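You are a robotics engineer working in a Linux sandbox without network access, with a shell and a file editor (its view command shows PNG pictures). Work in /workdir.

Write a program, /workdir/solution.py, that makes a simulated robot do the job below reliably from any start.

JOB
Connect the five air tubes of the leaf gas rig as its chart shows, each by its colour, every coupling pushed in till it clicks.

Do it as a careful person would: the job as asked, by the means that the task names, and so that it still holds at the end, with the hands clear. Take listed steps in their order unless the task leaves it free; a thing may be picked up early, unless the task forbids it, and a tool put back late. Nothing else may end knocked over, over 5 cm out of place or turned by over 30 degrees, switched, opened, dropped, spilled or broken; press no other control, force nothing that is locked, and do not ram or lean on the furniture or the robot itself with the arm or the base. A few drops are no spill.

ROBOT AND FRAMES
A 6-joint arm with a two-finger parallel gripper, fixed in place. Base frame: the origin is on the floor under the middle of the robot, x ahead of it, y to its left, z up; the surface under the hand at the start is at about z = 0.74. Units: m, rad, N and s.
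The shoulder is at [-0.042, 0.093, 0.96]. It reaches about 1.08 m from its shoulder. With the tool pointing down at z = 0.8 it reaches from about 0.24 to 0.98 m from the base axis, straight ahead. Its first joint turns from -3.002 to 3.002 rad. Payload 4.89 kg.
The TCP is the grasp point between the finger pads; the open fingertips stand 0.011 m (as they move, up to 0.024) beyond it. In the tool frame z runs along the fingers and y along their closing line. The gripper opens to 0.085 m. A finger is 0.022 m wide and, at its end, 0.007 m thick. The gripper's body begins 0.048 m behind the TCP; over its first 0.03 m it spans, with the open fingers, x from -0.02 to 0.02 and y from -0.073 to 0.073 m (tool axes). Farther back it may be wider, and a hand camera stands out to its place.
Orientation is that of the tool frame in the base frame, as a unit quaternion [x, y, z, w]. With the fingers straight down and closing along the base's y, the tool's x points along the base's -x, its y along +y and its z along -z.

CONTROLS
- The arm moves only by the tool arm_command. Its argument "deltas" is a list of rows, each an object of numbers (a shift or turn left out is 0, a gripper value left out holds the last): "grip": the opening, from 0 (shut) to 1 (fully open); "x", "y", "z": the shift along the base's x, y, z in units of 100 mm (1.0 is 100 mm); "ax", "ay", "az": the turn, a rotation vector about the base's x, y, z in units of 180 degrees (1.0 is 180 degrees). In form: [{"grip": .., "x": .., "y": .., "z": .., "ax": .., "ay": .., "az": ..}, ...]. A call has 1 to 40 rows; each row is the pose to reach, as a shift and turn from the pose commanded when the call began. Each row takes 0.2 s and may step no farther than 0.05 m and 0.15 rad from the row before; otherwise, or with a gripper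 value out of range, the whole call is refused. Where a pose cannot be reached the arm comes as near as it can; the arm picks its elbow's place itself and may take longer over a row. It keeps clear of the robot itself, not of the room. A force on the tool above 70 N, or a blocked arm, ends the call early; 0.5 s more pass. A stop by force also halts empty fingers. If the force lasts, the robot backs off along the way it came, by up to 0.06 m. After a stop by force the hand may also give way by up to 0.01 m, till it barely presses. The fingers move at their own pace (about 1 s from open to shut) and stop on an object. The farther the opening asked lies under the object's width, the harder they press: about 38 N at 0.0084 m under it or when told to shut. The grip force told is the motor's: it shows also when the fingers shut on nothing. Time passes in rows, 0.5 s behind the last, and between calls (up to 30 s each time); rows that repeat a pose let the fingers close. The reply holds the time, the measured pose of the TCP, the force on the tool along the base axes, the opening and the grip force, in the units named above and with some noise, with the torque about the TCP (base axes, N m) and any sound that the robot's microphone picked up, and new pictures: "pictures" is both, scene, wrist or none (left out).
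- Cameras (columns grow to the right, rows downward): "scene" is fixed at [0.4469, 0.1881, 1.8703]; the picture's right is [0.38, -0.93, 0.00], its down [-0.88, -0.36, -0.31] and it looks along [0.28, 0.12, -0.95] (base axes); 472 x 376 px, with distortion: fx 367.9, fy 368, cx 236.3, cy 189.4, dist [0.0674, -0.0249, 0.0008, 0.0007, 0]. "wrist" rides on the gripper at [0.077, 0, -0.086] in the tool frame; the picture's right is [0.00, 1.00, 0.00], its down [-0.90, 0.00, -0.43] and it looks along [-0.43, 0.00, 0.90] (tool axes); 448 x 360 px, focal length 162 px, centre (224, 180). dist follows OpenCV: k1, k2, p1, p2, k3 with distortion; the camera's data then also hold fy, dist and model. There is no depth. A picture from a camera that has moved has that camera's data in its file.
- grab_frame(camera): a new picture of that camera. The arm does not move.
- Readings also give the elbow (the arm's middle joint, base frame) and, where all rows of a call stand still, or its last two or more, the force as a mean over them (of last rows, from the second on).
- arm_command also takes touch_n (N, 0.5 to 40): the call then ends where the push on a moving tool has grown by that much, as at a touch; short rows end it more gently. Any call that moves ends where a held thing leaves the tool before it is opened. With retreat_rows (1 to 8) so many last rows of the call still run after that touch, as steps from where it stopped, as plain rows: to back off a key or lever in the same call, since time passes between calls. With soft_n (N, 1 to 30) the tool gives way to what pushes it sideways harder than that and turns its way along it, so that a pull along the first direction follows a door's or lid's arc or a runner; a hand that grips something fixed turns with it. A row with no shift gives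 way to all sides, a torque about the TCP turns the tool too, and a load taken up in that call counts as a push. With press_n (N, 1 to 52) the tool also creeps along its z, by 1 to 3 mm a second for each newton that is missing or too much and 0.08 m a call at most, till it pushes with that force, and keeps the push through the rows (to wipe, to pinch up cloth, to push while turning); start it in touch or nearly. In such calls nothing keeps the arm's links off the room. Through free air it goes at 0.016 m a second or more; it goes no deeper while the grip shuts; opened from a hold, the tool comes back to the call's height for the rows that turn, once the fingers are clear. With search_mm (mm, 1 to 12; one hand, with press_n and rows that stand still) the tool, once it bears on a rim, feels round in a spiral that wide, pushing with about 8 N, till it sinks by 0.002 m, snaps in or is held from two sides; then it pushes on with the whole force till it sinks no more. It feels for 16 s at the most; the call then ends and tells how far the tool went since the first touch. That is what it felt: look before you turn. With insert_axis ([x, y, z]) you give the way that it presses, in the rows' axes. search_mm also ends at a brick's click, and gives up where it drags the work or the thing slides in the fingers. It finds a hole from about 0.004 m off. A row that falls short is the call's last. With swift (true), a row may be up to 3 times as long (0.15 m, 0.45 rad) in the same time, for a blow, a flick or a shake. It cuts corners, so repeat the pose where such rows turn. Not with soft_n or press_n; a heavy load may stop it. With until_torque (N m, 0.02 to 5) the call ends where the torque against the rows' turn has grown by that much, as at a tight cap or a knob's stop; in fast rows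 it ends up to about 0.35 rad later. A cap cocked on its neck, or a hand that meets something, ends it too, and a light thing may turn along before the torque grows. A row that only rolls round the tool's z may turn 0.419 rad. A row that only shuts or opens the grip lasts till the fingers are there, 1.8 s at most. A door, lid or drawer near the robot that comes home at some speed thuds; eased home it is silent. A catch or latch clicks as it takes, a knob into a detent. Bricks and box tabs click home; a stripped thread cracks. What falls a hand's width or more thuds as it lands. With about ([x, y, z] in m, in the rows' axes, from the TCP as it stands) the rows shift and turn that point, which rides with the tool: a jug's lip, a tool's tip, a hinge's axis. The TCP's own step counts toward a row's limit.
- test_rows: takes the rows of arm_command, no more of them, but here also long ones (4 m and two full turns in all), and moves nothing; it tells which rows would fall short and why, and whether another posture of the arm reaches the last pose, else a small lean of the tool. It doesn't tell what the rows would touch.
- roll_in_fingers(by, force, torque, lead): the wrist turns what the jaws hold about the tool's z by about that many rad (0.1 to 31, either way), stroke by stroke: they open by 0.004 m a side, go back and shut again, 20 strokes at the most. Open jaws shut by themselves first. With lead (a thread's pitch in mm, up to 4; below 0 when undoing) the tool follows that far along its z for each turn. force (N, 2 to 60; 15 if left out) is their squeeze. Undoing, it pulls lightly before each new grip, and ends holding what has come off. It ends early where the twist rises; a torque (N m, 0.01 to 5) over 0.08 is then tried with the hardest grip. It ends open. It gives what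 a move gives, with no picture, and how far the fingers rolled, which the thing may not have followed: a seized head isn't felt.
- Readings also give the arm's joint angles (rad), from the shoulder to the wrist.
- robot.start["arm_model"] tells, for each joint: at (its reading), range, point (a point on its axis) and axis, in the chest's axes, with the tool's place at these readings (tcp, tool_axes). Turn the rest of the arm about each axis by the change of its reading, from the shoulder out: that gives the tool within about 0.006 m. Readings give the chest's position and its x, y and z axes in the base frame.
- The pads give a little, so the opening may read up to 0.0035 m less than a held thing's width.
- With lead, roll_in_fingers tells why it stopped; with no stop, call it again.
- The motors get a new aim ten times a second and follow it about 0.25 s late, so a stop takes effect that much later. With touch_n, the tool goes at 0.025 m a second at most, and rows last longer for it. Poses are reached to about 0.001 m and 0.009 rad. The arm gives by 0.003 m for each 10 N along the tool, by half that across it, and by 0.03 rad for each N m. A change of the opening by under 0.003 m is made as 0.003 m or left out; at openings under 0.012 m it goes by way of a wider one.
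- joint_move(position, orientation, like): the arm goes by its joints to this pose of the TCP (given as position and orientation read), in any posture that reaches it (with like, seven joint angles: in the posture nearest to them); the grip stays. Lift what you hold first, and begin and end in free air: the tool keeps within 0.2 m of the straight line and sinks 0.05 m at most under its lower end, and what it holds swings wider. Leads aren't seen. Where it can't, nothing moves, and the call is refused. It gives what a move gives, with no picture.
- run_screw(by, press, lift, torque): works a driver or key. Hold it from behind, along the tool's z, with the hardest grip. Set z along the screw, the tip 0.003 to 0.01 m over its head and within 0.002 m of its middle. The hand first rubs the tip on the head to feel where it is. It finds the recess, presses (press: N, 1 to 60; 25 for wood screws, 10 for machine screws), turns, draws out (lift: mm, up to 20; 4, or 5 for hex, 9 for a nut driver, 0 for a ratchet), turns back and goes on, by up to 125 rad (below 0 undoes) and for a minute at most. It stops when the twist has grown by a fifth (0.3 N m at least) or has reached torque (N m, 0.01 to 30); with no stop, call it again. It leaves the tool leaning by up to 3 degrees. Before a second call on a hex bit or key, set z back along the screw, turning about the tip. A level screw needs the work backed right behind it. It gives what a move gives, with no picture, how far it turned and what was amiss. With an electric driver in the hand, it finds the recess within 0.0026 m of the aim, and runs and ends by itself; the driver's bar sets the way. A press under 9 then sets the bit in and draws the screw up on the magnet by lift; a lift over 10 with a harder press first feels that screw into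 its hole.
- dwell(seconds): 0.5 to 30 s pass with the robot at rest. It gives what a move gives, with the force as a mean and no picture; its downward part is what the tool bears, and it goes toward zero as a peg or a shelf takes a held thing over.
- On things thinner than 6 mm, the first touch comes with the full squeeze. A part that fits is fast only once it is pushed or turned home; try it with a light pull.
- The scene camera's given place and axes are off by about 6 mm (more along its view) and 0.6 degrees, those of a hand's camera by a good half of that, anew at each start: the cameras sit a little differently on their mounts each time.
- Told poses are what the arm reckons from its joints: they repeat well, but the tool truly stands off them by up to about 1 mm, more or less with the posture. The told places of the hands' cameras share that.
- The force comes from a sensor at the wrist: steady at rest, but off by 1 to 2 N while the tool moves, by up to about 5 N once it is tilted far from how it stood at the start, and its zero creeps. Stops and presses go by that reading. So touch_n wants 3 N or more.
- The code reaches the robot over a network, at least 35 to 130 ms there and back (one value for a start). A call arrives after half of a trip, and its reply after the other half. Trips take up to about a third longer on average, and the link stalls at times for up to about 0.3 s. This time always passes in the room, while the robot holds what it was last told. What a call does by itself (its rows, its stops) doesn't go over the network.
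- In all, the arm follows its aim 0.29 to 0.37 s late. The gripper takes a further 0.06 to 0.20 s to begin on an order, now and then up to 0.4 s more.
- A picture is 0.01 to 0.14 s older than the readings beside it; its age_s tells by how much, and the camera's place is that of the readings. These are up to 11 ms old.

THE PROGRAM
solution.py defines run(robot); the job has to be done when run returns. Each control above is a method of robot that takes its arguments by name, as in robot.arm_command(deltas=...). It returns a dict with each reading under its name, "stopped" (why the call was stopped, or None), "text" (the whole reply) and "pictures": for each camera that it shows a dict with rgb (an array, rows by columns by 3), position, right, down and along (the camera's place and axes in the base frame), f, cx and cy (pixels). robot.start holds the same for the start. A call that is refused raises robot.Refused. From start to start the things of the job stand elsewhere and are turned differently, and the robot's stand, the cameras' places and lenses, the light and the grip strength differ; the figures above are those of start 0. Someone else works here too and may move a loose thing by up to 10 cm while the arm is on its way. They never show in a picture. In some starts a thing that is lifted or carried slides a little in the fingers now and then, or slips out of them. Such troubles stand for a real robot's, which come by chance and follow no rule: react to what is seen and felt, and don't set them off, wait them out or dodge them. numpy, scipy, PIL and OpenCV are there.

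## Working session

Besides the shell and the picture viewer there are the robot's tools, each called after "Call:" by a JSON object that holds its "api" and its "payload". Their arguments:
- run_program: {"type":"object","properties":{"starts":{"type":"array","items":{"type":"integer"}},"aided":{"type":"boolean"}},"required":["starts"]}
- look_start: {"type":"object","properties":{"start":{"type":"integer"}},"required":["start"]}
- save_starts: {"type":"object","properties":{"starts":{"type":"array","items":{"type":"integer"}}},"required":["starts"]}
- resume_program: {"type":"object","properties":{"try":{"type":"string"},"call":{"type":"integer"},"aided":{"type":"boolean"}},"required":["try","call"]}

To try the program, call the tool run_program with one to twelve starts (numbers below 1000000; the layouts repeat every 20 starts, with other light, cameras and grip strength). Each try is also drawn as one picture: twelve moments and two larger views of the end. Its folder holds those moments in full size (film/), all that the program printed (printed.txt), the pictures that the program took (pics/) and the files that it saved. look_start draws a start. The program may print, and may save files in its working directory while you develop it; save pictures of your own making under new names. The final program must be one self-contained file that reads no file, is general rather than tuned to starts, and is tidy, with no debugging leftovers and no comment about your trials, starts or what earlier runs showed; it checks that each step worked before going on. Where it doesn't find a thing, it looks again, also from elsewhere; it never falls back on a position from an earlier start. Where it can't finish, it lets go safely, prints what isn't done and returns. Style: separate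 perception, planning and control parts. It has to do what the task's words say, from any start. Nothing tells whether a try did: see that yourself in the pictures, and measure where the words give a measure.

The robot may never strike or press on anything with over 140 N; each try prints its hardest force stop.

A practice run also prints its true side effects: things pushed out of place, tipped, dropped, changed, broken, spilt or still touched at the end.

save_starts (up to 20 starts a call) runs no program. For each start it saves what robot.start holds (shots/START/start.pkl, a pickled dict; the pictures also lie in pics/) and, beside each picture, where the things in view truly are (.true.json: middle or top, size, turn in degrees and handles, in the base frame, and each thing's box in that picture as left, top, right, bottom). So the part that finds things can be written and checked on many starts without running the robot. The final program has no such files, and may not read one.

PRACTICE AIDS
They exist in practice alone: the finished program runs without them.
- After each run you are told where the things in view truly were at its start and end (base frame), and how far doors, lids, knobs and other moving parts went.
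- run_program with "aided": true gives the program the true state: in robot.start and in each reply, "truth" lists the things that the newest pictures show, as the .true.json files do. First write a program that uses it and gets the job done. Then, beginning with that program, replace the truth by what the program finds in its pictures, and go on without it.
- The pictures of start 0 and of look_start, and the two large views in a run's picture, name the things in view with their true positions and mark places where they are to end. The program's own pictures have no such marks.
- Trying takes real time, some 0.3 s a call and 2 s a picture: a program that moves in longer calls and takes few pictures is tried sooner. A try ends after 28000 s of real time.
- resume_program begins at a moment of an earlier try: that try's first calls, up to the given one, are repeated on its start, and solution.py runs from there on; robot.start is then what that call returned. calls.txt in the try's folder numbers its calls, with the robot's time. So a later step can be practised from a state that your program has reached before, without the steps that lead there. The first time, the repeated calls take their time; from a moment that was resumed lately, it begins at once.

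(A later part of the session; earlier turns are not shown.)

```bash
cd /workdir && ls && wc -l src/*.py dev/*.py && cat src/00_head.py src/10_panel.py
```

```text
dev
pics
runs
shots
solution.py
src
start0
v
  140 src/00_head.py
  136 src/10_panel.py
  206 src/20_tubes.py
   63 src/30_kin.py
  206 src/40_plan.py
   80 src/50_hand.py
  277 src/60_job.py
   30 dev/base0.py
   27 dev/collect.py
   18 dev/ds.py
   32 dev/e1.py
   29 dev/layouts.py
   19 dev/lib.py
   57 dev/m1.py
   14 dev/mont.py
   45 dev/p1.py
   30 dev/rec.py
   46 dev/story.py
   13 dev/t1.py
   15 dev/t2.py
   35 dev/t3.py
   17 dev/t4.py
   17 dev/t5.py
   16 dev/t6.py
   16 dev/t7.py
   14 dev/t8.py
    5 dev/tx.py
 1603 total
"""Connect the five air tubes of the leaf gas rig.

Perception finds the port panel, calibrates the wrist camera on its rings and measures
the couplings and tubes.  Planning chooses views and grasps that the arm can reach and
that keep clear of the rig.  Control picks each coupling up and pushes it in till it clicks.

Places are in the rig's frame unless named otherwise: its origin is on the table under the
middle of the panel's face, x points into the panel, y to the left and z up.
"""
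from dataclasses import dataclass, replace
from itertools import islice, product

import cv2
import numpy as np
from scipy import ndimage
from scipy.optimize import least_squares
from scipy.spatial.transform import Rotation

# The rig: its ports from left to right, and what its chart says.
PORTS = ("PUMP OUT", "FLOW METER IN", "FLOW METER OUT", "SCRUBBER IN", "SCRUBBER OUT",
         "LEAF CELL IN", "LEAF CELL OUT", "SENSOR IN", "DRYER IN", "DRYER OUT")
CHART = {"red": ("PUMP OUT", "SCRUBBER IN"),
         "yellow": ("SCRUBBER OUT", "FLOW METER IN"),
         "green": ("FLOW METER OUT", "LEAF CELL IN"),
         "blue": ("LEAF CELL OUT", "DRYER IN"),
         "purple": ("DRYER OUT", "SENSOR IN")}
COLOURS = tuple(CHART)
PORTS_OF = {colour: sorted(PORTS.index(name) for name in ends) for colour, ends in CHART.items()}
RED_RING = np.array([name.endswith("OUT") for name in PORTS])

TABLE_Z = 0.74
PORT_PITCH = 0.042
PORT_HEIGHT = 0.040
RING_RADIUS = 0.009
PORT_PLACES = np.array([[0.0, (4.5 - k) * PORT_PITCH, PORT_HEIGHT] for k in range(len(PORTS))])
# Boxes (lower and upper corner) round the panel, the low devices and the columns behind it.
RIG_BOXES = np.array([[[0.0, -0.224, 0.0], [0.032, 0.224, 0.090]],
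                      [[0.032, -0.224, 0.0], [0.135, 0.224, 0.075]],
                      [[0.050, -0.190, 0.0], [0.125, 0.190, 0.145]]])
# More that the hand keeps off: the rig's feet, and wherever the chart may stand.
NEAR_BOXES = np.array([[[0.095, -0.250, 0.0], [0.120, 0.250, 0.008]],
                       [[0.160, -0.270, 0.0], [0.450, 0.270, 0.300]]])

# A coupling: steel nozzle, coloured sleeve, steel ferrule.
SLEEVE_RADIUS = 0.0065
SLEEVE_LENGTH = 0.025
NOZZLE_LENGTH = 0.0095
FERRULE_LENGTH = 0.009
TUBE_RADIUS = 0.002
TUBE_LENGTH = 0.30

# The hand, in the tool's frame.
MAX_OPENING = 0.085
FINGER_REACH = 0.024
FINGER_HALF_WIDTH = 0.011
CAMERA_IN_TOOL = np.array([0.077, 0.0, -0.086])
FINGER_ROW = 193  # the fingers show in the wrist camera's picture from this row on

UP = np.array([0.0, 0.0, 1.0])


def turn_about(axis, angle):
    return Rotation.from_rotvec(np.asarray(axis, float) * angle).as_matrix()


def level(heading):
    """The level unit vector with this heading."""
    return np.array([np.cos(heading), np.sin(heading), 0.0])


def left_of(heading):
    return level(heading + np.pi / 2)


def wrap(angle):
    return (angle + np.pi) % (2 * np.pi) - np.pi


@dataclass(frozen=True)
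class Frame:
    """An upright frame, given in the robot's base frame."""
    origin: np.ndarray
    yaw: float

    @property
    def axes(self):
        return turn_about(UP, self.yaw)

    def to_base(self, points):
        return points @ self.axes.T + self.origin

    def from_base(self, points):
        return (points - self.origin) @ self.axes


BASE = Frame(np.zeros(3), 0.0)


@dataclass(frozen=True)
class Pose:
    """A pose of the hand: where its shut fingertips are, and how it is turned.

    The fingers close across the heading, with the camera behind them.  Tilt swings the
    fingertips forward from straight down, and roll swings them to the left.
    """
    tip: np.ndarray
    heading: float = 0.0
    tilt: float = 0.0
    roll: float = 0.0

    @property
    def axes(self):
        turn = Rotation.from_euler("ZXY", [self.heading, self.roll, -self.tilt])
        return turn.as_matrix() @ np.diag([-1.0, 1.0, -1.0])

    @property
    def tcp(self):
        return self.tip - FINGER_REACH * self.axes[:, 2]

    @property
    def camera(self):
        return self.tcp + self.axes @ CAMERA_IN_TOOL

    def shifted(self, shift):
        return replace(self, tip=self.tip + shift)

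    def at_height(self, height):
        return replace(self, tip=np.array([self.tip[0], self.tip[1], height]))

    def towards(self, other, part):
        mine = np.r_[self.tip, self.heading, self.tilt, self.roll]
        mixed = mine + part * (np.r_[other.tip, other.heading, other.tilt, other.roll] - mine)
        return Pose(mixed[:3], *mixed[3:])

    @staticmethod
    def of_tool(tcp, axes):
        heading, roll, pitch = Rotation.from_matrix(axes @ np.diag([-1.0, 1.0, -1.0])).as_euler("ZXY")
        return Pose(tcp + FINGER_REACH * axes[:, 2], heading, -pitch, roll)


# ======================================================================================
# Perception: cameras and the panel
# ======================================================================================

class View:
    """A picture with its camera, placed in a frame.

    The mount is the camera's shift and turn from its told place, in its own axes.
    """

    def __init__(self, picture, frame=BASE, mount=np.zeros(6)):
        self.rgb = np.ascontiguousarray(picture["rgb"])
        told = np.array([picture["right"], picture["down"], picture["along"]], float).T
        self.position = frame.from_base(np.asarray(picture["position"]) + told @ mount[:3])
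        self.axes = frame.axes.T @ told @ turn_about(mount[3:], 1.0)
        self.focal = np.array([picture["f"], picture.get("fy", picture["f"])])
        self.centre = np.array([picture["cx"], picture["cy"]]) - 0.5
        self.distortion = picture.get("dist")

    def project(self, points):
        local = (points - self.position) @ self.axes
        flat = local[..., :2] / np.maximum(local[..., 2:], 1e-3)
        if self.distortion is not None:
            k1, k2, p1, p2, k3 = (list(self.distortion) + [0.0])[:5]
            x, y = np.moveaxis(np.clip(flat, -1.2, 1.2), -1, 0)
            r2 = x * x + y * y
            gain = 1 + r2 * (k1 + r2 * (k2 + r2 * k3))
            flat = np.stack([x * gain + 2 * p1 * x * y + p2 * (r2 + 2 * x * x),
                             y * gain + p1 * (r2 + 2 * y * y) + 2 * p2 * x * y], -1)
        return np.where(local[..., 2:] > 1e-3, flat * self.focal + self.centre, -1e4)

    def sample(self, image, points):
        """The image's values where the points are seen; zero outside it."""
        pixels = self.project(points).astype(np.float32).reshape(-1, 2)
        rows = np.resize(pixels, (len(pixels) // 512 + 1, 512, 2))
        values = cv2.remap(image, rows, None, cv2.INTER_LINEAR).reshape((-1,) + image.shape[2:])
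        return values[:len(pixels)].reshape(points.shape[:-1] + image.shape[2:])

    def sees(self, points, border=1):
        """Whether a wrist picture shows the points, hidden by neither the fingers nor the rig."""
        pixels = self.project(points)
        seen = ((pixels > border) & (pixels < np.array([self.rgb.shape[1] - 1, FINGER_ROW]) - border)).all(-1)
        way = points - self.position + 1e-9
        for low, high in RIG_BOXES:
            a, b = (low - self.position) / way, (high - self.position) / way
            enters, leaves = np.minimum(a, b).max(-1), np.maximum(a, b).min(-1)
            seen = seen & ~((enters < leaves) & (enters < 1) & (leaves > 0))
        return seen


def grid(xs, ys, zs):
    """All points with these coordinates; axes of length one are dropped."""
    return np.squeeze(np.stack(np.meshgrid(xs, ys, zs, indexing="ij"), -1))


def red_minus_blue(rgb):
    """Near +1 on small red marks and near -1 on small blue ones."""
    log = np.log(cv2.GaussianBlur(rgb.astype(np.float32), (0, 0), 0.6) + 20)

    def stands_out(channel, full):
        ground = cv2.medianBlur(np.clip(channel * 100 + 128, 0, 255).astype(np.uint8), 21)
        return np.clip((channel - (ground.astype(np.float32) - 128) / 100) / full, 0, 1)

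    return stands_out(log[..., 0] - log[..., 1], 0.25) - stands_out(log[..., 2] - log[..., 0], 0.35)


def spot_panel(picture, near=None):
    """Look for the row of red and blue rings.  Gives a score up to 1 and the rig's rough frame."""
    step, margin = 0.005, 40
    middle, span = (np.zeros(3), 1.2) if near is None else (near.origin, 0.35)
    xs, ys = (np.arange(c - span, c + span, step) for c in middle[:2])
    view = View(picture)
    marks = view.sample(red_minus_blue(view.rgb), grid(xs, ys, TABLE_Z + PORT_HEIGHT))
    marks = cv2.GaussianBlur(marks, (0, 0), 0.8) / 0.4
    votes = {red: np.pad(np.where(m > 0, np.tanh(m), m), margin)
             for red, m in ((True, marks), (False, -marks))}
    yaws = np.radians(np.arange(0, 360, 1.5))
    if near is not None:
        yaws = near.yaw + np.radians(np.arange(-15, 15, 0.5))
    best = (-np.inf, None)
    for yaw in yaws:
        sums = {True: 0.0, False: 0.0}
        cells = np.round(PORT_PLACES @ turn_about(UP, yaw).T / step).astype(int) + margin
        for (i, j, _), red in zip(cells, RED_RING):
            sums[red] = sums[red] + votes[red][i:i + len(xs), j:j + len(ys)]
        score = (np.minimum(sums[True], sums[False]) + (sums[True] + sums[False]) / 4) / 7.5
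        i, j = np.unravel_index(score.argmax(), score.shape)
        if score[i, j] > best[0]:
            best = (score[i, j], Frame(np.array([xs[i], ys[j], TABLE_Z]), wrap(yaw)))
    return best


def find_rings(view, slack):
    """Pixels of the ring centres, by port number, up to slack from where the view expects them."""
    step, half = 0.0005, 23
    radius = np.hypot(*np.mgrid[-half:half + 1, -half:half + 1]) * step
    template = np.clip((radius - RING_RADIUS) / 0.002 + 0.5, 0, 1).astype(np.float32)
    reach = int(slack / step) + 8
    offsets = np.arange(-half - reach, half + reach + 1) * step
    grey = view.rgb.astype(np.float32) @ np.float32([0.3, 0.6, 0.1])
    patches = [view.sample(grey, grid(0.0, y + offsets, z + offsets)) for _, y, z in PORT_PLACES]
    matches = np.array([cv2.matchTemplate(p, template, cv2.TM_CCOEFF_NORMED) for p in patches])
    together = (np.clip(matches, 0, 1) ** 4).sum(0)[7:-7, 7:-7]
    ci, cj = np.unravel_index(together.argmax(), together.shape)
    found = {}
    for port, match in enumerate(matches):
        window = match[ci + 1:ci + 14, cj + 1:cj + 14]
        i, j = np.add(np.unravel_index(window.argmax(), window.shape), (ci + 1, cj + 1))
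        if match[i, j] < 0.8 or match[i, j] < match[i - 1:i + 2, j - 1:j + 2].max():
            continue
        fine = [(a - c) / (2 * (a - 2 * b + c) - 1e-9)
                for a, b, c in (match[i - 1:i + 2, j], match[i, j - 1:j + 2])]
        offset = (np.array([i, j]) + fine - reach) * step
        found[port] = view.project(PORT_PLACES[port] + np.r_[0.0, offset])
    return found


def fit_panel(sightings, rig, mount):
    """Fit the rig's frame and the wrist camera's mount to rings seen in several pictures.

    Gives the frame, the mount and the median misfit in pixels.
    """
    def misfit(x):
        frame = Frame(x[:3], x[3])
        return np.concatenate([
            (View(picture, frame, x[4:]).project(PORT_PLACES[list(rings)]) - list(rings.values())).ravel()
            for picture, rings in sightings])

    def cost(x):
        priors = np.r_[(x[2] - TABLE_Z) / 0.003, x[4:7] / 0.004, x[7:] / 0.007]
        return np.r_[misfit(x) / 0.25, priors]

    x = least_squares(cost, np.r_[rig.origin, rig.yaw, mount], loss="soft_l1", x_scale=0.01).x
    return Frame(x[:3], x[3]), x[4:], np.median(np.abs(misfit(x)))
```

```bash
cd /workdir && cat src/20_tubes.py src/30_kin.py
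```

```text
# ======================================================================================
# Perception: tubes and couplings
# ======================================================================================

# Each tube's colour, less grey, when the table's colour is taken for grey.
TINTS = np.float32([[0.79, -0.41, -0.38], [0.38, 0.26, -0.64], [-0.38, 0.43, -0.05],
                    [-0.55, -0.24, 0.79], [-0.10, -0.39, 0.49]])
# How much of each tint steel, white or shade may show without being that colour.
FALSE_TINT = np.float32([0.18, 0.24, 0.20, 0.38, 0.20])


PAR=[0.1,0.004,1.0]
@dataclass(frozen=True)
class Coupling:
    """The middle of a coupling's sleeve, and the way that its nozzle points."""
    colour: str
    centre: np.ndarray
    heading: float = 0.0
    pitch: float = 0.0

    @property
    def axes(self):
        """Columns: along the nozzle, to its left, and upward."""
        return Rotation.from_euler("ZY", [self.heading, -self.pitch]).as_matrix()

    @property
    def axis(self):
        return self.axes[:, 0]

    def reversed(self):
        return replace(self, heading=wrap(self.heading + np.pi), pitch=-self.pitch)


def seated_coupling(colour, port):
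    return Coupling(colour, PORT_PLACES[port] - [SLEEVE_LENGTH / 2, 0, 0])


def table_colour(view):
    """The table's usual colour in front of the panel."""
    colours = view.sample(view.rgb, grid(np.arange(-0.2, -0.02, 0.005), np.arange(-0.2, 0.2, 0.005), 0.0))
    colours = colours[colours.min(-1) > 20].astype(np.float32)
    return np.median(colours / colours.mean(-1, keepdims=True), axis=0)


def tint_of(rgb, ground):
    ratio = rgb / ground * ground.mean(-1, keepdims=True)
    brightness = ratio.mean(-1, keepdims=True)
    return (ratio - brightness) / (brightness + 4)


class Sight(View):
    """A wrist picture sorted into the table and the five colours.

    By colour, solid is near 1 on the sleeves, and trace is so on the thin tubes as well.
    """

    def __init__(self, picture, rig, mount, table):
        super().__init__(picture, rig, mount)
        rgb = cv2.GaussianBlur(self.rgb.astype(np.float32), (0, 0), 0.6)
        red, green, blue = np.moveaxis(rgb, -1, 0)
        red[...] = np.where(red > 248, np.maximum(red, 1.75 * green - 0.75 * blue), red)  # red is burnt out first
        self.table = np.float32((np.linalg.norm(tint_of(rgb, table), axis=-1) < 0.13) & (rgb.mean(-1) > 25))
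        tint = tint_of(rgb, cv2.GaussianBlur(rgb * self.table[..., None], (0, 0), 8) + table)
        strengths = np.linalg.norm(TINTS, axis=1)
        along = tint @ (TINTS.T / strengths)
        fits = along >= np.maximum(along.max(-1), 0.9 * np.linalg.norm(tint, axis=-1))[..., None]
        # Yellow pales in bright light, and the table yellows in shade.
        along[..., COLOURS.index("yellow")] *= np.interp(green, [70, 170, 215, 245], [0.7, 1.0, 1.35, 2.0])
        self.solid, self.trace = {}, {}
        for k, colour in enumerate(COLOURS):
            share = along[..., k] / strengths[k] * fits[..., k]
            self.solid[colour] = np.clip((share - FALSE_TINT[k]) / 0.45, 0, 1)
            ridge = cv2.morphologyEx(share, cv2.MORPH_TOPHAT, np.ones((9, 9))) / 0.25 - 0.4
            peak = cv2.dilate(share, np.ones((5, 5))) + 1e-6
            core = np.clip(4 * share / peak - 2, 0, 1)
            self.trace[colour] = np.clip(np.maximum(ridge, self.solid[colour]), 0, 1) * core

    def outline(self, coupling, span=(-SLEEVE_LENGTH / 2, SLEEVE_LENGTH / 2), radius=SLEEVE_RADIUS):
        """The outline of a coupling's sleeve, or of another cylinder on its axis."""
        angles = np.linspace(0, 2 * np.pi, 20, endpoint=False)
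        rims = [np.c_[along + 0 * angles, radius * np.cos(angles), radius * np.sin(angles)] for along in span]
        corners = self.project(coupling.centre + np.concatenate(rims) @ coupling.axes.T)
        return corners[cv2.convexHull(corners.astype(np.float32), returnPoints=False)[:, 0]]

    def patch(self, coupling):
        """The pixels in and round a sleeve, its colour there, and how far nothing else covers them."""
        outline, size = self.outline(coupling), (self.rgb.shape[1], FINGER_ROW)
        low = np.clip(outline.min(0) - 5, 0, size).astype(int)
        high = np.clip(outline.max(0) + 6, low, np.minimum(low + 100, size)).astype(int)
        pixels = np.mgrid[low[0]:high[0], low[1]:high[1]].reshape(2, -1).T
        pixels = pixels[outside_by(outline, pixels) < 4]
        at = pixels[:, 1], pixels[:, 0]
        others = np.max([self.solid[colour] for colour in COLOURS if colour != coupling.colour], axis=0)
        free = 1 - cv2.dilate(others, np.ones((3, 3)))[at]
        towards = (self.position - coupling.centre) / np.linalg.norm(self.position - coupling.centre)
        for end in (-1, 1):
            if end * towards @ coupling.axis > PAR[0]:
                steel = self.outline(coupling, end * (SLEEVE_LENGTH / 2 + np.array([0, FERRULE_LENGTH])), PAR[1])
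                free *= outside_by(steel, pixels) > PAR[2]
        return pixels, self.solid[coupling.colour][at], free

    def trace_without(self, coupling):
        """The traces, with this coupling rubbed out."""
        keep = np.ones(self.rgb.shape[:2], np.float32)
        cv2.fillConvexPoly(keep, np.round(self.outline(coupling, (-0.018, 0.018))).astype(np.int32), 0)
        return {**self.trace, coupling.colour: self.trace[coupling.colour] * cv2.erode(keep, np.ones((7, 7)))}


def outside_by(outline, pixels):
    """How far the pixels lie outside a convex outline; below zero inside."""
    edges = np.roll(outline, -1, axis=0) - outline
    normals = edges[:, ::-1] * [1, -1] / (np.linalg.norm(edges, axis=1, keepdims=True) + 1e-9)
    return (pixels @ normals.T - (normals * outline).sum(1)).max(1)


def agreed(sights, images, points, least_seen=1):
    """The least value that the points have in the images of the sights that see them."""
    seen = np.array([sight.sees(points) for sight in sights])
    values = np.array([sight.sample(image, points) for sight, image in zip(sights, images)])
    return np.where(seen, values, 1).min(0) * (seen.sum(0) >= least_seen)


def tube_at(sights, colour, points):
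    return agreed(sights, [sight.trace[colour] for sight in sights], points)


def fit_sleeve(sights, guess, spread):
    """Fit a sleeve's outline to the sights, about a guess that is good to within the spread.

    The spread is along, across and above the guess, in heading and in pitch.  Gives the
    coupling and the share of its outline that the pictures do not bear out.
    """
    units = np.array([0.001, 0.001, 0.001, 0.08, 0.08, 0.001, 1.0])

    def posed(x):
        x = x * units
        return Coupling(guess.colour, guess.centre + guess.axes @ x[:3], guess.heading + x[3], guess.pitch + x[4])

    def drawn(x):
        """The sleeve's cover of each pixel; the last two unknowns allow for colour that bleeds."""
        coupling, half = posed(x), (SLEEVE_LENGTH + x[5] * units[5]) / 2
        outside = [outside_by(sight.outline(coupling, (-half, half)), some) for sight, some in zip(sights, pixels)]
        return 0.5 - 0.5 * np.tanh((np.concatenate(outside) - x[6]) / 0.9)

    def cost(x):
        return np.r_[(drawn(x) - paint) * weight, 0.5 * x * units / np.r_[spread, 0.001, 0.5]]

    x = np.zeros(7)
    for _ in range(2):
        pixels, paint, weight = zip(*(sight.patch(posed(x)) for sight in sights))
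        paint, weight = np.concatenate(paint), np.concatenate(weight)
        x = least_squares(cost, x, loss="soft_l1", f_scale=0.4, max_nfev=15, ftol=1e-3).x
    x[5:] = np.clip(x[5:], [-2, -0.3], [2, 1.5])
    wrong = np.maximum(np.abs(drawn(x) - paint) - 0.3, 0) / 0.7
    return posed(x), (wrong @ weight + 1) / (drawn(x) @ weight + 1)


def tube_behind(sights, coupling):
    """How surely a tube of the coupling's colour leaves its back end."""
    back, across, up = np.moveaxis(grid(np.arange(0.023, 0.040, 0.002), np.linspace(-0.2, 0.2, 11),
                                        np.linspace(-0.21, 0.21, 7)), -1, 0)
    points = coupling.centre + np.stack([-back, back * across, back * up], -1) @ coupling.axes.T
    return tube_at(sights, coupling.colour, points).mean(0).max()


def find_couplings(sights, colour, low, high):
    """The couplings of a colour between two corners, the clearest first.

    With one sight they are taken to lie flat; with more, their heights are measured.
    """
    step, stereo = 0.002, len(sights) > 1
    heights = np.arange(SLEEVE_RADIUS, 0.055, 0.004) if stereo else SLEEVE_RADIUS
    points = grid(np.arange(low[0], high[0], step), np.arange(low[1], high[1], step), heights)
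    points = points.reshape(points.shape[:2] + (-1, 3))
    paint = agreed(sights, [sight.solid[colour] for sight in sights], points, 1 + stereo)
    bulk = ndimage.gaussian_filter(paint, (2, 2, 0))
    peaks = np.argwhere((bulk > 0.5) & (bulk == ndimage.maximum_filter(bulk, (9, 9, 7))))
    spread = [0.01, 0.01, 0.01, 1.0, 0.2] if stereo else [0.01, 0.01, 0.0002, 1.0, 0.02]
    found = []
    for i, j, k in sorted(peaks, key=lambda peak: -bulk[tuple(peak)])[:6]:
        near = np.s_[max(i - 7, 0):i + 8, max(j - 7, 0):j + 8, k]
        offsets = (points[near] - points[i, j, k])[..., :2].reshape(-1, 2)
        longest = np.linalg.eigh(offsets.T * (paint[near] * bulk[near]).ravel() @ offsets)[1][:, 1]
        guess = Coupling(colour, points[i, j, k], np.arctan2(longest[1], longest[0]))
        seeing = [sight for sight in sights if sight.sees(guess.centre)]
        if not seeing:
            continue
        coupling, misfit = fit_sleeve(seeing, guess, spread)
        coupling = max(coupling.reversed(), coupling, key=lambda c: tube_behind(seeing, c))
        note("fit", coupling=coupling, misfit=misfit, bulk=bulk[i, j, k], behind=[tube_behind(seeing, c) for c in (coupling, coupling.reversed())])
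        if misfit < 0.25 and all(np.linalg.norm(coupling.centre - c.centre) > 0.012 for _, c in found):
            found.append((misfit, coupling))
    return [coupling for _, coupling in sorted(found, key=lambda pair: pair[0])]


def tube_runs(sights, colour, low, high):
    """Points where a tube runs straight along the table, each with its heading."""
    step = 0.001
    points = grid(np.arange(low[0], high[0], step), np.arange(low[1], high[1], step), TUBE_RADIUS + 0.001)
    trace = ndimage.gaussian_filter(tube_at(sights, colour, points), 1.0)
    xx, xy, yy = (ndimage.gaussian_filter(trace, 3.0, order) for order in ((2, 0), (1, 1), (0, 2)))
    ridge = np.hypot(xx - yy, 2 * xy)
    peaks = (ridge == ndimage.maximum_filter(ridge * (trace > 0.3), 5)) & (ridge > 0.012) & (xx + yy < -0.6 * ridge)
    return list(zip(points[peaks], 0.5 * np.arctan2(2 * xy, xx - yy)[peaks]))


# ======================================================================================
# Planning
# ======================================================================================

class Arm:
    """The arm's kinematics, to tell which poses it reaches in the posture that it starts in."""

    def __init__(self, start):
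        model = start["arm_model"]
        used = [i for i, (low, high) in enumerate(model["range"]) if high > low]
        chest, chest_axes = np.array(start["chest position"]), np.array(start["chest axes"]).T
        self.rest = np.array(model["at"])[used]
        self.limits = np.array(model["range"])[used]
        self.points = np.array(model["point"])[used] @ chest_axes.T + chest
        axes = np.array(model["axis"])[used] @ chest_axes.T
        self.joint_axes = axes / np.linalg.norm(axes, axis=1, keepdims=True)
        self.crosses = np.array([np.cross(np.eye(3), axis) for axis in self.joint_axes])
        self.tcp = np.array(start["position"])
        self.tool_axes = Rotation.from_quat(start["orientation"]).as_matrix()
        self.rest_heading = Pose.of_tool(self.tcp, self.tool_axes).heading

    def bearing(self, point):
        """The first joint's angle that brings the upright hand over a point of the base frame."""
        aside = (self.tcp - self.points[0]) @ self.joint_axes[1]
        way = (point - self.points[0])[:2]
        return np.arctan2(way[1], way[0]) - np.arcsin(aside / max(np.linalg.norm(way), 0.2))

    def last_joint(self, pose, frame):
        """About where the last joint stands, without folding its angle into one turn."""
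        swing = self.bearing(frame.to_base(pose.tip)) - self.bearing(self.tcp)
        return self.rest[-1] + swing - (pose.heading + frame.yaw - self.rest_heading)

    def unwound(self, pose, frame):
        """The same pose, with the heading taken in the turn that the last joint can reach."""
        angle = self.last_joint(pose, frame)
        return replace(pose, heading=pose.heading + angle - wrap(angle))

    def forward(self, joints):
        turn, shift, points, axes = np.eye(3), np.zeros(3), [], []
        for angle, point, axis, cross in zip(joints - self.rest, self.points, self.joint_axes, self.crosses):
            points.append(turn @ point + shift)
            axes.append(turn @ axis)
            turn = turn @ (np.eye(3) + np.sin(angle) * cross + (1 - np.cos(angle)) * cross @ cross)
            shift = points[-1] - turn @ point
        tcp, axes = turn @ self.tcp + shift, np.array(axes)
        return tcp, turn @ self.tool_axes, np.c_[np.cross(axes, tcp - points), axes].T

    def reaches(self, pose, frame, least_elbow=0.30):
        target, target_axes = frame.to_base(pose.tcp), frame.axes @ pose.axes
        joints = self.rest.copy()
        joints[0] += self.bearing(target) - self.bearing(self.tcp)
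        joints[-1] = self.last_joint(pose, frame)
        for _ in range(25):
            tcp, axes, jacobian = self.forward(joints)
            error = np.r_[target - tcp, Rotation.from_matrix(target_axes @ axes.T).as_rotvec()]
            if np.abs(error).max() < 5e-4:
                inside = (joints > self.limits[:, 0] + 0.06) & (joints < self.limits[:, 1] - 0.06)
                return bool(inside.all() and least_elbow < joints[2] < 2.6)
            step = np.linalg.solve(jacobian.T @ jacobian + 1e-4 * np.eye(6), jacobian.T @ error)
            joints += step * min(1.0, 0.5 / np.abs(step).max())
        return False
```

```bash
cd /workdir && cat src/40_plan.py src/50_hand.py
```

```text
def hand_points(opening):
    """Points on the hand's outside, from its fingertips along the tool's axes."""
    half = opening / 2
    # Each part's half thickness, the reach of its sides, and its span behind the fingertips.
    parts = [(FINGER_HALF_WIDTH, half + 0.008, 0.0, 0.02), (FINGER_HALF_WIDTH, half + 0.013, 0.02, 0.038),
             (0.014, half + 0.034, 0.038, 0.06), (0.02, 0.068, 0.06, 0.105), (0.04, 0.06, 0.105, 0.2)]
    boxes = [[[-x, -y, -far], [x, y, -near]] for x, y, near, far in parts]
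    boxes.append(CAMERA_IN_TOOL - [0, 0, FINGER_REACH] + np.array([[-0.04, -0.03, -0.03], [0.02, 0.03, 0.005]]))
    return np.concatenate([grid(*(np.linspace(a, b, n) for a, b, n in zip(*box, (3, 7, 4)))).reshape(-1, 3)
                           for box in boxes])


@dataclass(frozen=True)
class Grasp:
    """Where to shut the fingers, and on what: a coupling, or with none the tube itself."""
    pose: Pose
    opening: float
    cost: float
    coupling: Coupling = None

    @property
    def can_plug(self):
        """Whether the hand stays clear of the panel when it pushes this coupling in."""
        return (self.coupling is not None and abs(wrap(self.pose.heading - self.coupling.heading)) < 0.1
                and self.pose.tilt - self.coupling.pitch > np.radians(11))

    def pose_for(self, place):
        """The hand's pose that brings the held coupling to another place."""
        offset = (self.pose.tip - self.coupling.centre) @ self.coupling.axes
        return Pose(place.centre + place.axes @ offset, place.heading,
                    self.pose.tilt - self.coupling.pitch + place.pitch)

    def coupling_at(self, pose):
        """Where the held coupling is when the hand has this pose."""
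        offset = (self.coupling.centre - self.pose.tip) @ self.pose.axes
        return Coupling(self.coupling.colour, pose.tip + pose.axes @ offset, pose.heading,
                        self.coupling.pitch + pose.tilt - self.pose.tilt)


class Planner:
    """Chooses views, grasps and ways for one arm at one rig.  Seated maps ports to colours."""

    def __init__(self, arm, rig, start_picture, seated):
        self.arm, self.rig, self.start_picture, self.seated = arm, rig, start_picture, seated

    def clearance(self, pose, opening):
        """How far the hand is from the rig and from the couplings in it."""
        points = pose.tip + hand_points(opening) @ pose.axes.T
        plugs = [PORT_PLACES[port] + [[-0.036, -0.007, -0.007], [0, 0.007, 0.007]] for port in self.seated]
        boxes = np.array([*RIG_BOXES, *NEAR_BOXES, *plugs])[:, None]
        return np.maximum(boxes[..., 0, :] - points, points - boxes[..., 1, :]).max(-1).min()

    def allows(self, pose, opening, margin):
        return self.clearance(pose, opening) > margin and self.arm.reaches(pose, self.rig)

    def unwound(self, pose):
        return self.arm.unwound(pose, self.rig)

    def within_reach(self, pose):
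        """The pose, drawn towards the robot as far as the arm needs."""
        inward = (self.rig.from_base(self.arm.points[0]) - pose.tip) * [1, 1, 0]
        for distance in np.arange(0, 0.3, 0.02):
            nearer = pose.shifted(distance * inward / np.linalg.norm(inward))
            if self.arm.reaches(nearer, self.rig):
                return nearer
        return pose

    def way(self, start, end, opening, least_height=0.06):
        """Waypoints from one pose to another that pass over the tubes and clear of the rig."""
        for height in np.arange(least_height, 0.36, 0.03):
            over = [self.within_reach(pose.at_height(max(height, pose.tip[2]))) for pose in (start, end)]
            if all(self.clearance(over[0].towards(over[1], part), opening) > 0.008
                   for part in np.linspace(0.04, 0.96, 24)):
                break
        return [pose for pose, at in zip(over, (start, end)) if pose.tip[2] > at.tip[2] + 0.002] + [end]

    def view_from(self, pose):
        """The wrist camera as it would stand with the hand in this pose."""
        turn = self.rig.axes @ pose.axes @ self.arm.tool_axes.T
        axes = {name: turn @ self.start_picture[name] for name in ("right", "down", "along")}
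        return View({**self.start_picture, **axes, "position": self.rig.to_base(pose.camera)}, self.rig)

    def view(self, target, offset, opening, present, height=0.15):
        """A pose that shows the target, with the camera as near as may be to an offset from it."""
        inward = (self.rig.from_base(self.arm.points[0]) - target) * [1, 1, 0]
        options = []
        for rise, retreat, heading, tilt in product((0, 0.03, 0.06, 0.1, 0.15), (0, 0.04, 0.09, 0.16),
                                                    np.radians([0, -30, 30, -60, 60, -90, 90]),
                                                    np.radians([0, 15, 30])):
            camera = target + offset + (height + rise) * UP + retreat * inward / np.linalg.norm(inward)
            cost = rise + retreat + 0.02 * abs(heading - present.heading)
            options.append((cost, camera, Pose(np.zeros(3), heading, tilt)))
        for _, camera, turned in sorted(options, key=lambda option: option[0]):
            pose = turned.shifted(camera - turned.camera)
            if pose.tip[2] > 0.055 and self.view_from(pose).sees(target, 25) and self.allows(pose, opening, 0.012):
                return pose
        return None

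    def coupling_grasps(self, coupling):
        """The ways to take a coupling that the arm and the rig allow."""
        if coupling.centre[2] < SLEEVE_RADIUS + 0.002 and abs(coupling.pitch) < np.radians(8):
            coupling = Coupling(coupling.colour, np.r_[coupling.centre[:2], SLEEVE_RADIUS], coupling.heading)
        holds = [(coupling, tilt, cost) for tilt, cost in ((16, 0), (24, 0.3), (12, 0.3), (32, 1.0), (0, 4))]
        holds += [(coupling.reversed(), tilt, 4) for tilt in (0, 24)]
        for facing, lean, cost in holds:
            lean = np.radians(lean)
            tilt = lean + facing.pitch
            tip = facing.centre + facing.axes @ [-0.003, 0, FINGER_HALF_WIDTH * np.sin(lean) - 0.0055]
            tip[2] = max(tip[2], FINGER_HALF_WIDTH * abs(np.sin(tilt)) + 0.001)
            pose = self.unwound(Pose(tip, facing.heading, tilt))
            if tilt < np.radians(35) and self.arm.reaches(pose, self.rig):
                for opening, extra in ((0.030, 0), (0.022, 0.4)):
                    if self.clearance(pose, opening) > 0.003:
                        yield Grasp(pose, opening, cost + extra, coupling)

    def best_grasp(self, sights, coupling):
        """The way to take a coupling that has the least tube in the fingers' way, or None."""
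        traces = [sight.trace_without(coupling) for sight in sights]
        grasps = []
        for grasp in self.coupling_grasps(coupling):
            points = finger_path(grasp)
            offsets = (points - coupling.centre) @ coupling.axes
            points = points[(np.hypot(offsets[:, 1], offsets[:, 2]) > SLEEVE_RADIUS + 0.001)]
            grasps.append(replace(grasp, cost=grasp.cost + clutter(sights, traces, points)))
        return min(grasps, key=lambda grasp: grasp.cost, default=None)

    def pinches(self, sights, colour, near, couplings):
        """Ways to take the tube itself near a point, the best first."""
        traces = [sight.trace for sight in sights]
        options = []
        for point, heading in tube_runs(sights, colour, near - 0.17, near + 0.17):
            if all(np.linalg.norm(point - coupling.centre) > 0.032 for coupling in couplings):
                grasp = Grasp(Pose(np.r_[point[:2], 0.0005], heading), 0.022, 0.0)
                points = finger_path(grasp)
                points = points[np.abs((points - point) @ left_of(heading)) > 0.006]
                options.append((clutter(sights, traces, points) + 20 * np.linalg.norm(point - near), grasp))
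        for cost, grasp in sorted(options, key=lambda option: option[0]):
            for tilt, half_turn in product(np.radians([0, 20]), (0, np.pi)):
                heading = wrap(2 * grasp.pose.heading) / 2 + half_turn
                pose = self.unwound(Pose(grasp.pose.tip + FINGER_HALF_WIDTH * np.sin(tilt) * UP, heading, tilt))
                if self.allows(pose, grasp.opening, 0.005):
                    yield Grasp(pose, grasp.opening, cost)
                    break

    def drag(self, sights, grasp, coupling, anchor):
        """Where to move a grasp so that its coupling lies free, or None.

        The anchor is the port that holds the tube's other end, if any does.
        """
        options = []
        for distance, way, turn in product((0.04, 0.07, 0.11, 0.16), np.radians(np.arange(0, 360, 30)),
                                           (0, np.clip(-wrap(coupling.heading), -0.8, 0.8))):
            end = replace(grasp.pose.shifted(distance * level(way)), heading=grasp.pose.heading + turn)
            centre = end.tip + turn_about(UP, turn) @ (coupling.centre - grasp.pose.tip)
            moved = Coupling(coupling.colour, np.r_[centre[:2], SLEEVE_RADIUS], coupling.heading + turn)
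            around = moved.centre + grid(*[np.linspace(-0.03, 0.03, 13)] * 2, -0.003).reshape(-1, 3)
            table = np.max([sight.sample(sight.table, around) * sight.sees(around) for sight in sights], axis=0)
            own = np.max([sight.sample(sight.trace[coupling.colour], around) for sight in sights], axis=0)
            cost = 8 * distance + 0.5 * abs(turn) + 12 * np.mean(1 - np.maximum(table, own))
            if grasp.coupling is None:  # a tube is better pulled than pushed
                cost += 25 * max((end.tip - grasp.pose.tip) @ (coupling.centre - grasp.pose.tip), 0) / 0.1
            if anchor is not None:
                cost += 40 * max(np.linalg.norm(moved.centre - PORT_PLACES[anchor]) - 0.16, 0)
            options.append((cost, end, moved))
        for _, end, moved in sorted(options, key=lambda option: option[0]):
            hold = self.unwound(Pose(moved.centre, moved.heading, np.radians(16)))
            slid = [grasp.pose.towards(end, part).shifted(0.01 * UP) for part in np.linspace(0.2, 1, 5)]
            if (self.clearance(hold, 0.03) > 0.02 and self.arm.reaches(hold, self.rig, least_elbow=0.6)
                    and all(self.allows(pose, grasp.opening, 0.003) for pose in slid)):
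                return end
        return None

    def laying(self, coupling, other, loose):
        """For a tube's first end: the cost, the port, and how far aside to let the tube down.

        The tube springs back to a U, so its other end comes to lie on the side where it lay
        before, unless it is let down on the opposite side and so trails under the held end.
        """
        side = 1 if other is None else np.sign((other.centre - coupling.centre) @ left_of(coupling.heading))
        options = []
        for port, (aside, lands, cost) in product(PORTS_OF[coupling.colour], (
                (0.0, (-0.03, 0.052), 0.0), (0.03, (-0.04, 0.08), 0.0), (0.06, (-0.045, 0.105), 0.1),
                (0.09, (-0.06, 0.135), 0.2), (0.12, (-0.08, 0.16), 0.4), (-0.09, (-0.10, -0.10), 1.0))):
            place = PORT_PLACES[port] * [1, 1, 0] + [lands[0], side * lands[1], 0]
            twisted = (port == PORTS_OF[coupling.colour][0]) == (side > 0)
            gaps = [abs(place[1] - PORT_PLACES[taken][1]) for taken in [port, *self.seated]]
            gaps += [np.linalg.norm(place - thing.centre) - 0.02 for thing in loose]
            crowding = 8 * np.exp(-(np.maximum(gaps, 0) / 0.032) ** 2).sum()
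            options.append((cost + 1.5 * twisted + crowding, port, side * aside))
        return min(options)


def finger_path(grasp):
    """Points in the room that the fingers sweep as they come down and shut."""
    reach = grasp.opening / 2 + 0.008
    points = grid(np.arange(-0.012, 0.013, 0.002), np.arange(-reach, reach + 0.001, 0.002), np.arange(0, 0.05, 0.002))
    points = points.reshape(-1, 3) + [0, 0, 0.002 - FINGER_HALF_WIDTH * abs(np.sin(grasp.pose.tilt))]
    return grasp.pose.tip + points @ turn_about(UP, grasp.pose.heading).T


def clutter(sights, traces, points):
    """About how many centimetres of tube lie among points that are 2 mm apart."""
    found = [agreed(sights, [trace[colour] for trace in traces], points, min(2, len(sights))) for colour in COLOURS]
    return np.clip(2 * np.max(found, axis=0) - 0.6, 0, 1).sum() / 25


# ======================================================================================
# Control
# ======================================================================================

class Hand:
    """Moves the hand along straight lines and keeps track of the pose that is commanded."""

    def __init__(self, robot, arm):
        self.robot, self.arm = robot, arm
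        self.frame = BASE
        self.reply = robot.start
        self.pose = self.measured(self.arm.rest_heading)

    def measured(self, near_heading=None):
        axes = self.frame.axes.T @ Rotation.from_quat(self.reply["orientation"]).as_matrix()
        pose = Pose.of_tool(self.frame.from_base(np.array(self.reply["position"])), axes)
        near = self.pose.heading if near_heading is None else near_heading
        return replace(pose, heading=near + wrap(pose.heading - near))

    def use_frame(self, frame):
        self.pose = replace(self.pose, tip=frame.from_base(self.frame.to_base(self.pose.tip)),
                            heading=self.pose.heading + self.frame.yaw - frame.yaw)
        self.frame = frame

    @property
    def opening(self):
        return self.reply["grip_width"]

    @property
    def force(self):
        return np.array(self.reply.get("mean force") or self.reply["force"]) @ self.frame.axes

    def row(self, pose, opening):
        shift = self.frame.axes @ (pose.tcp - self.pose.tcp) * 10
        turn = self.frame.axes @ Rotation.from_matrix(pose.axes @ self.pose.axes.T).as_rotvec() / np.pi
        row = dict(zip(("x", "y", "z", "ax", "ay", "az"), np.r_[shift, turn].tolist()))
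        if opening is not None:
            row["grip"] = opening / MAX_OPENING
        return row

    def line(self, start, end, speed):
        """One pose for each row from start to end, easing in and out."""
        turn = np.linalg.norm([end.heading - start.heading, end.tilt - start.tilt, end.roll - start.roll])
        length = np.linalg.norm(end.tip - start.tip) + FINGER_REACH * turn
        rows = max(length / (0.2 * speed), turn / 0.12)
        if rows <= 1:
            return [end]
        count = int(np.ceil(rows)) + 2
        pace = np.minimum(np.minimum(np.arange(1, count + 1), np.arange(count, 0, -1)), 3)
        return [start.towards(end, part) for part in np.cumsum(pace) / pace.sum()]

    def move(self, *waypoints, speed=0.2, opening=None, rest=0, pictures=None, **options):
        """Go through the waypoints, then stand for some rows.  Tells whether nothing stopped it."""
        path = []
        for pose in waypoints:
            path += self.line(path[-1] if path else self.pose, pose, speed)
        path += [path[-1] if path else self.pose] * rest
        while path:
            count = 1
            while count < min(len(path), 40) and abs(path[count].heading - self.pose.heading) < 2.6:
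                count += 1
            part, path = path[:count], path[count:]
            if pictures and not path:
                options["pictures"] = pictures
            self.reply = self.robot.arm_command(deltas=[self.row(p, opening) for p in part], **options)
            if self.reply["stopped"]:
                self.pose = self.measured(self.pose.towards(part[-1], 0.5).heading)
                return False
            self.pose = part[-1]
        if rest and not options.keys() - {"pictures"} and np.linalg.norm(self.force) < 3:
            self.pose = self.pose.towards(self.measured(), 0.5)
        return True

    def picture(self, camera="wrist"):
        pictures = self.reply.get("pictures") or {}
        if camera not in pictures:
            pictures = self.robot.grab_frame(camera=camera)["pictures"]
        return pictures[camera]
```

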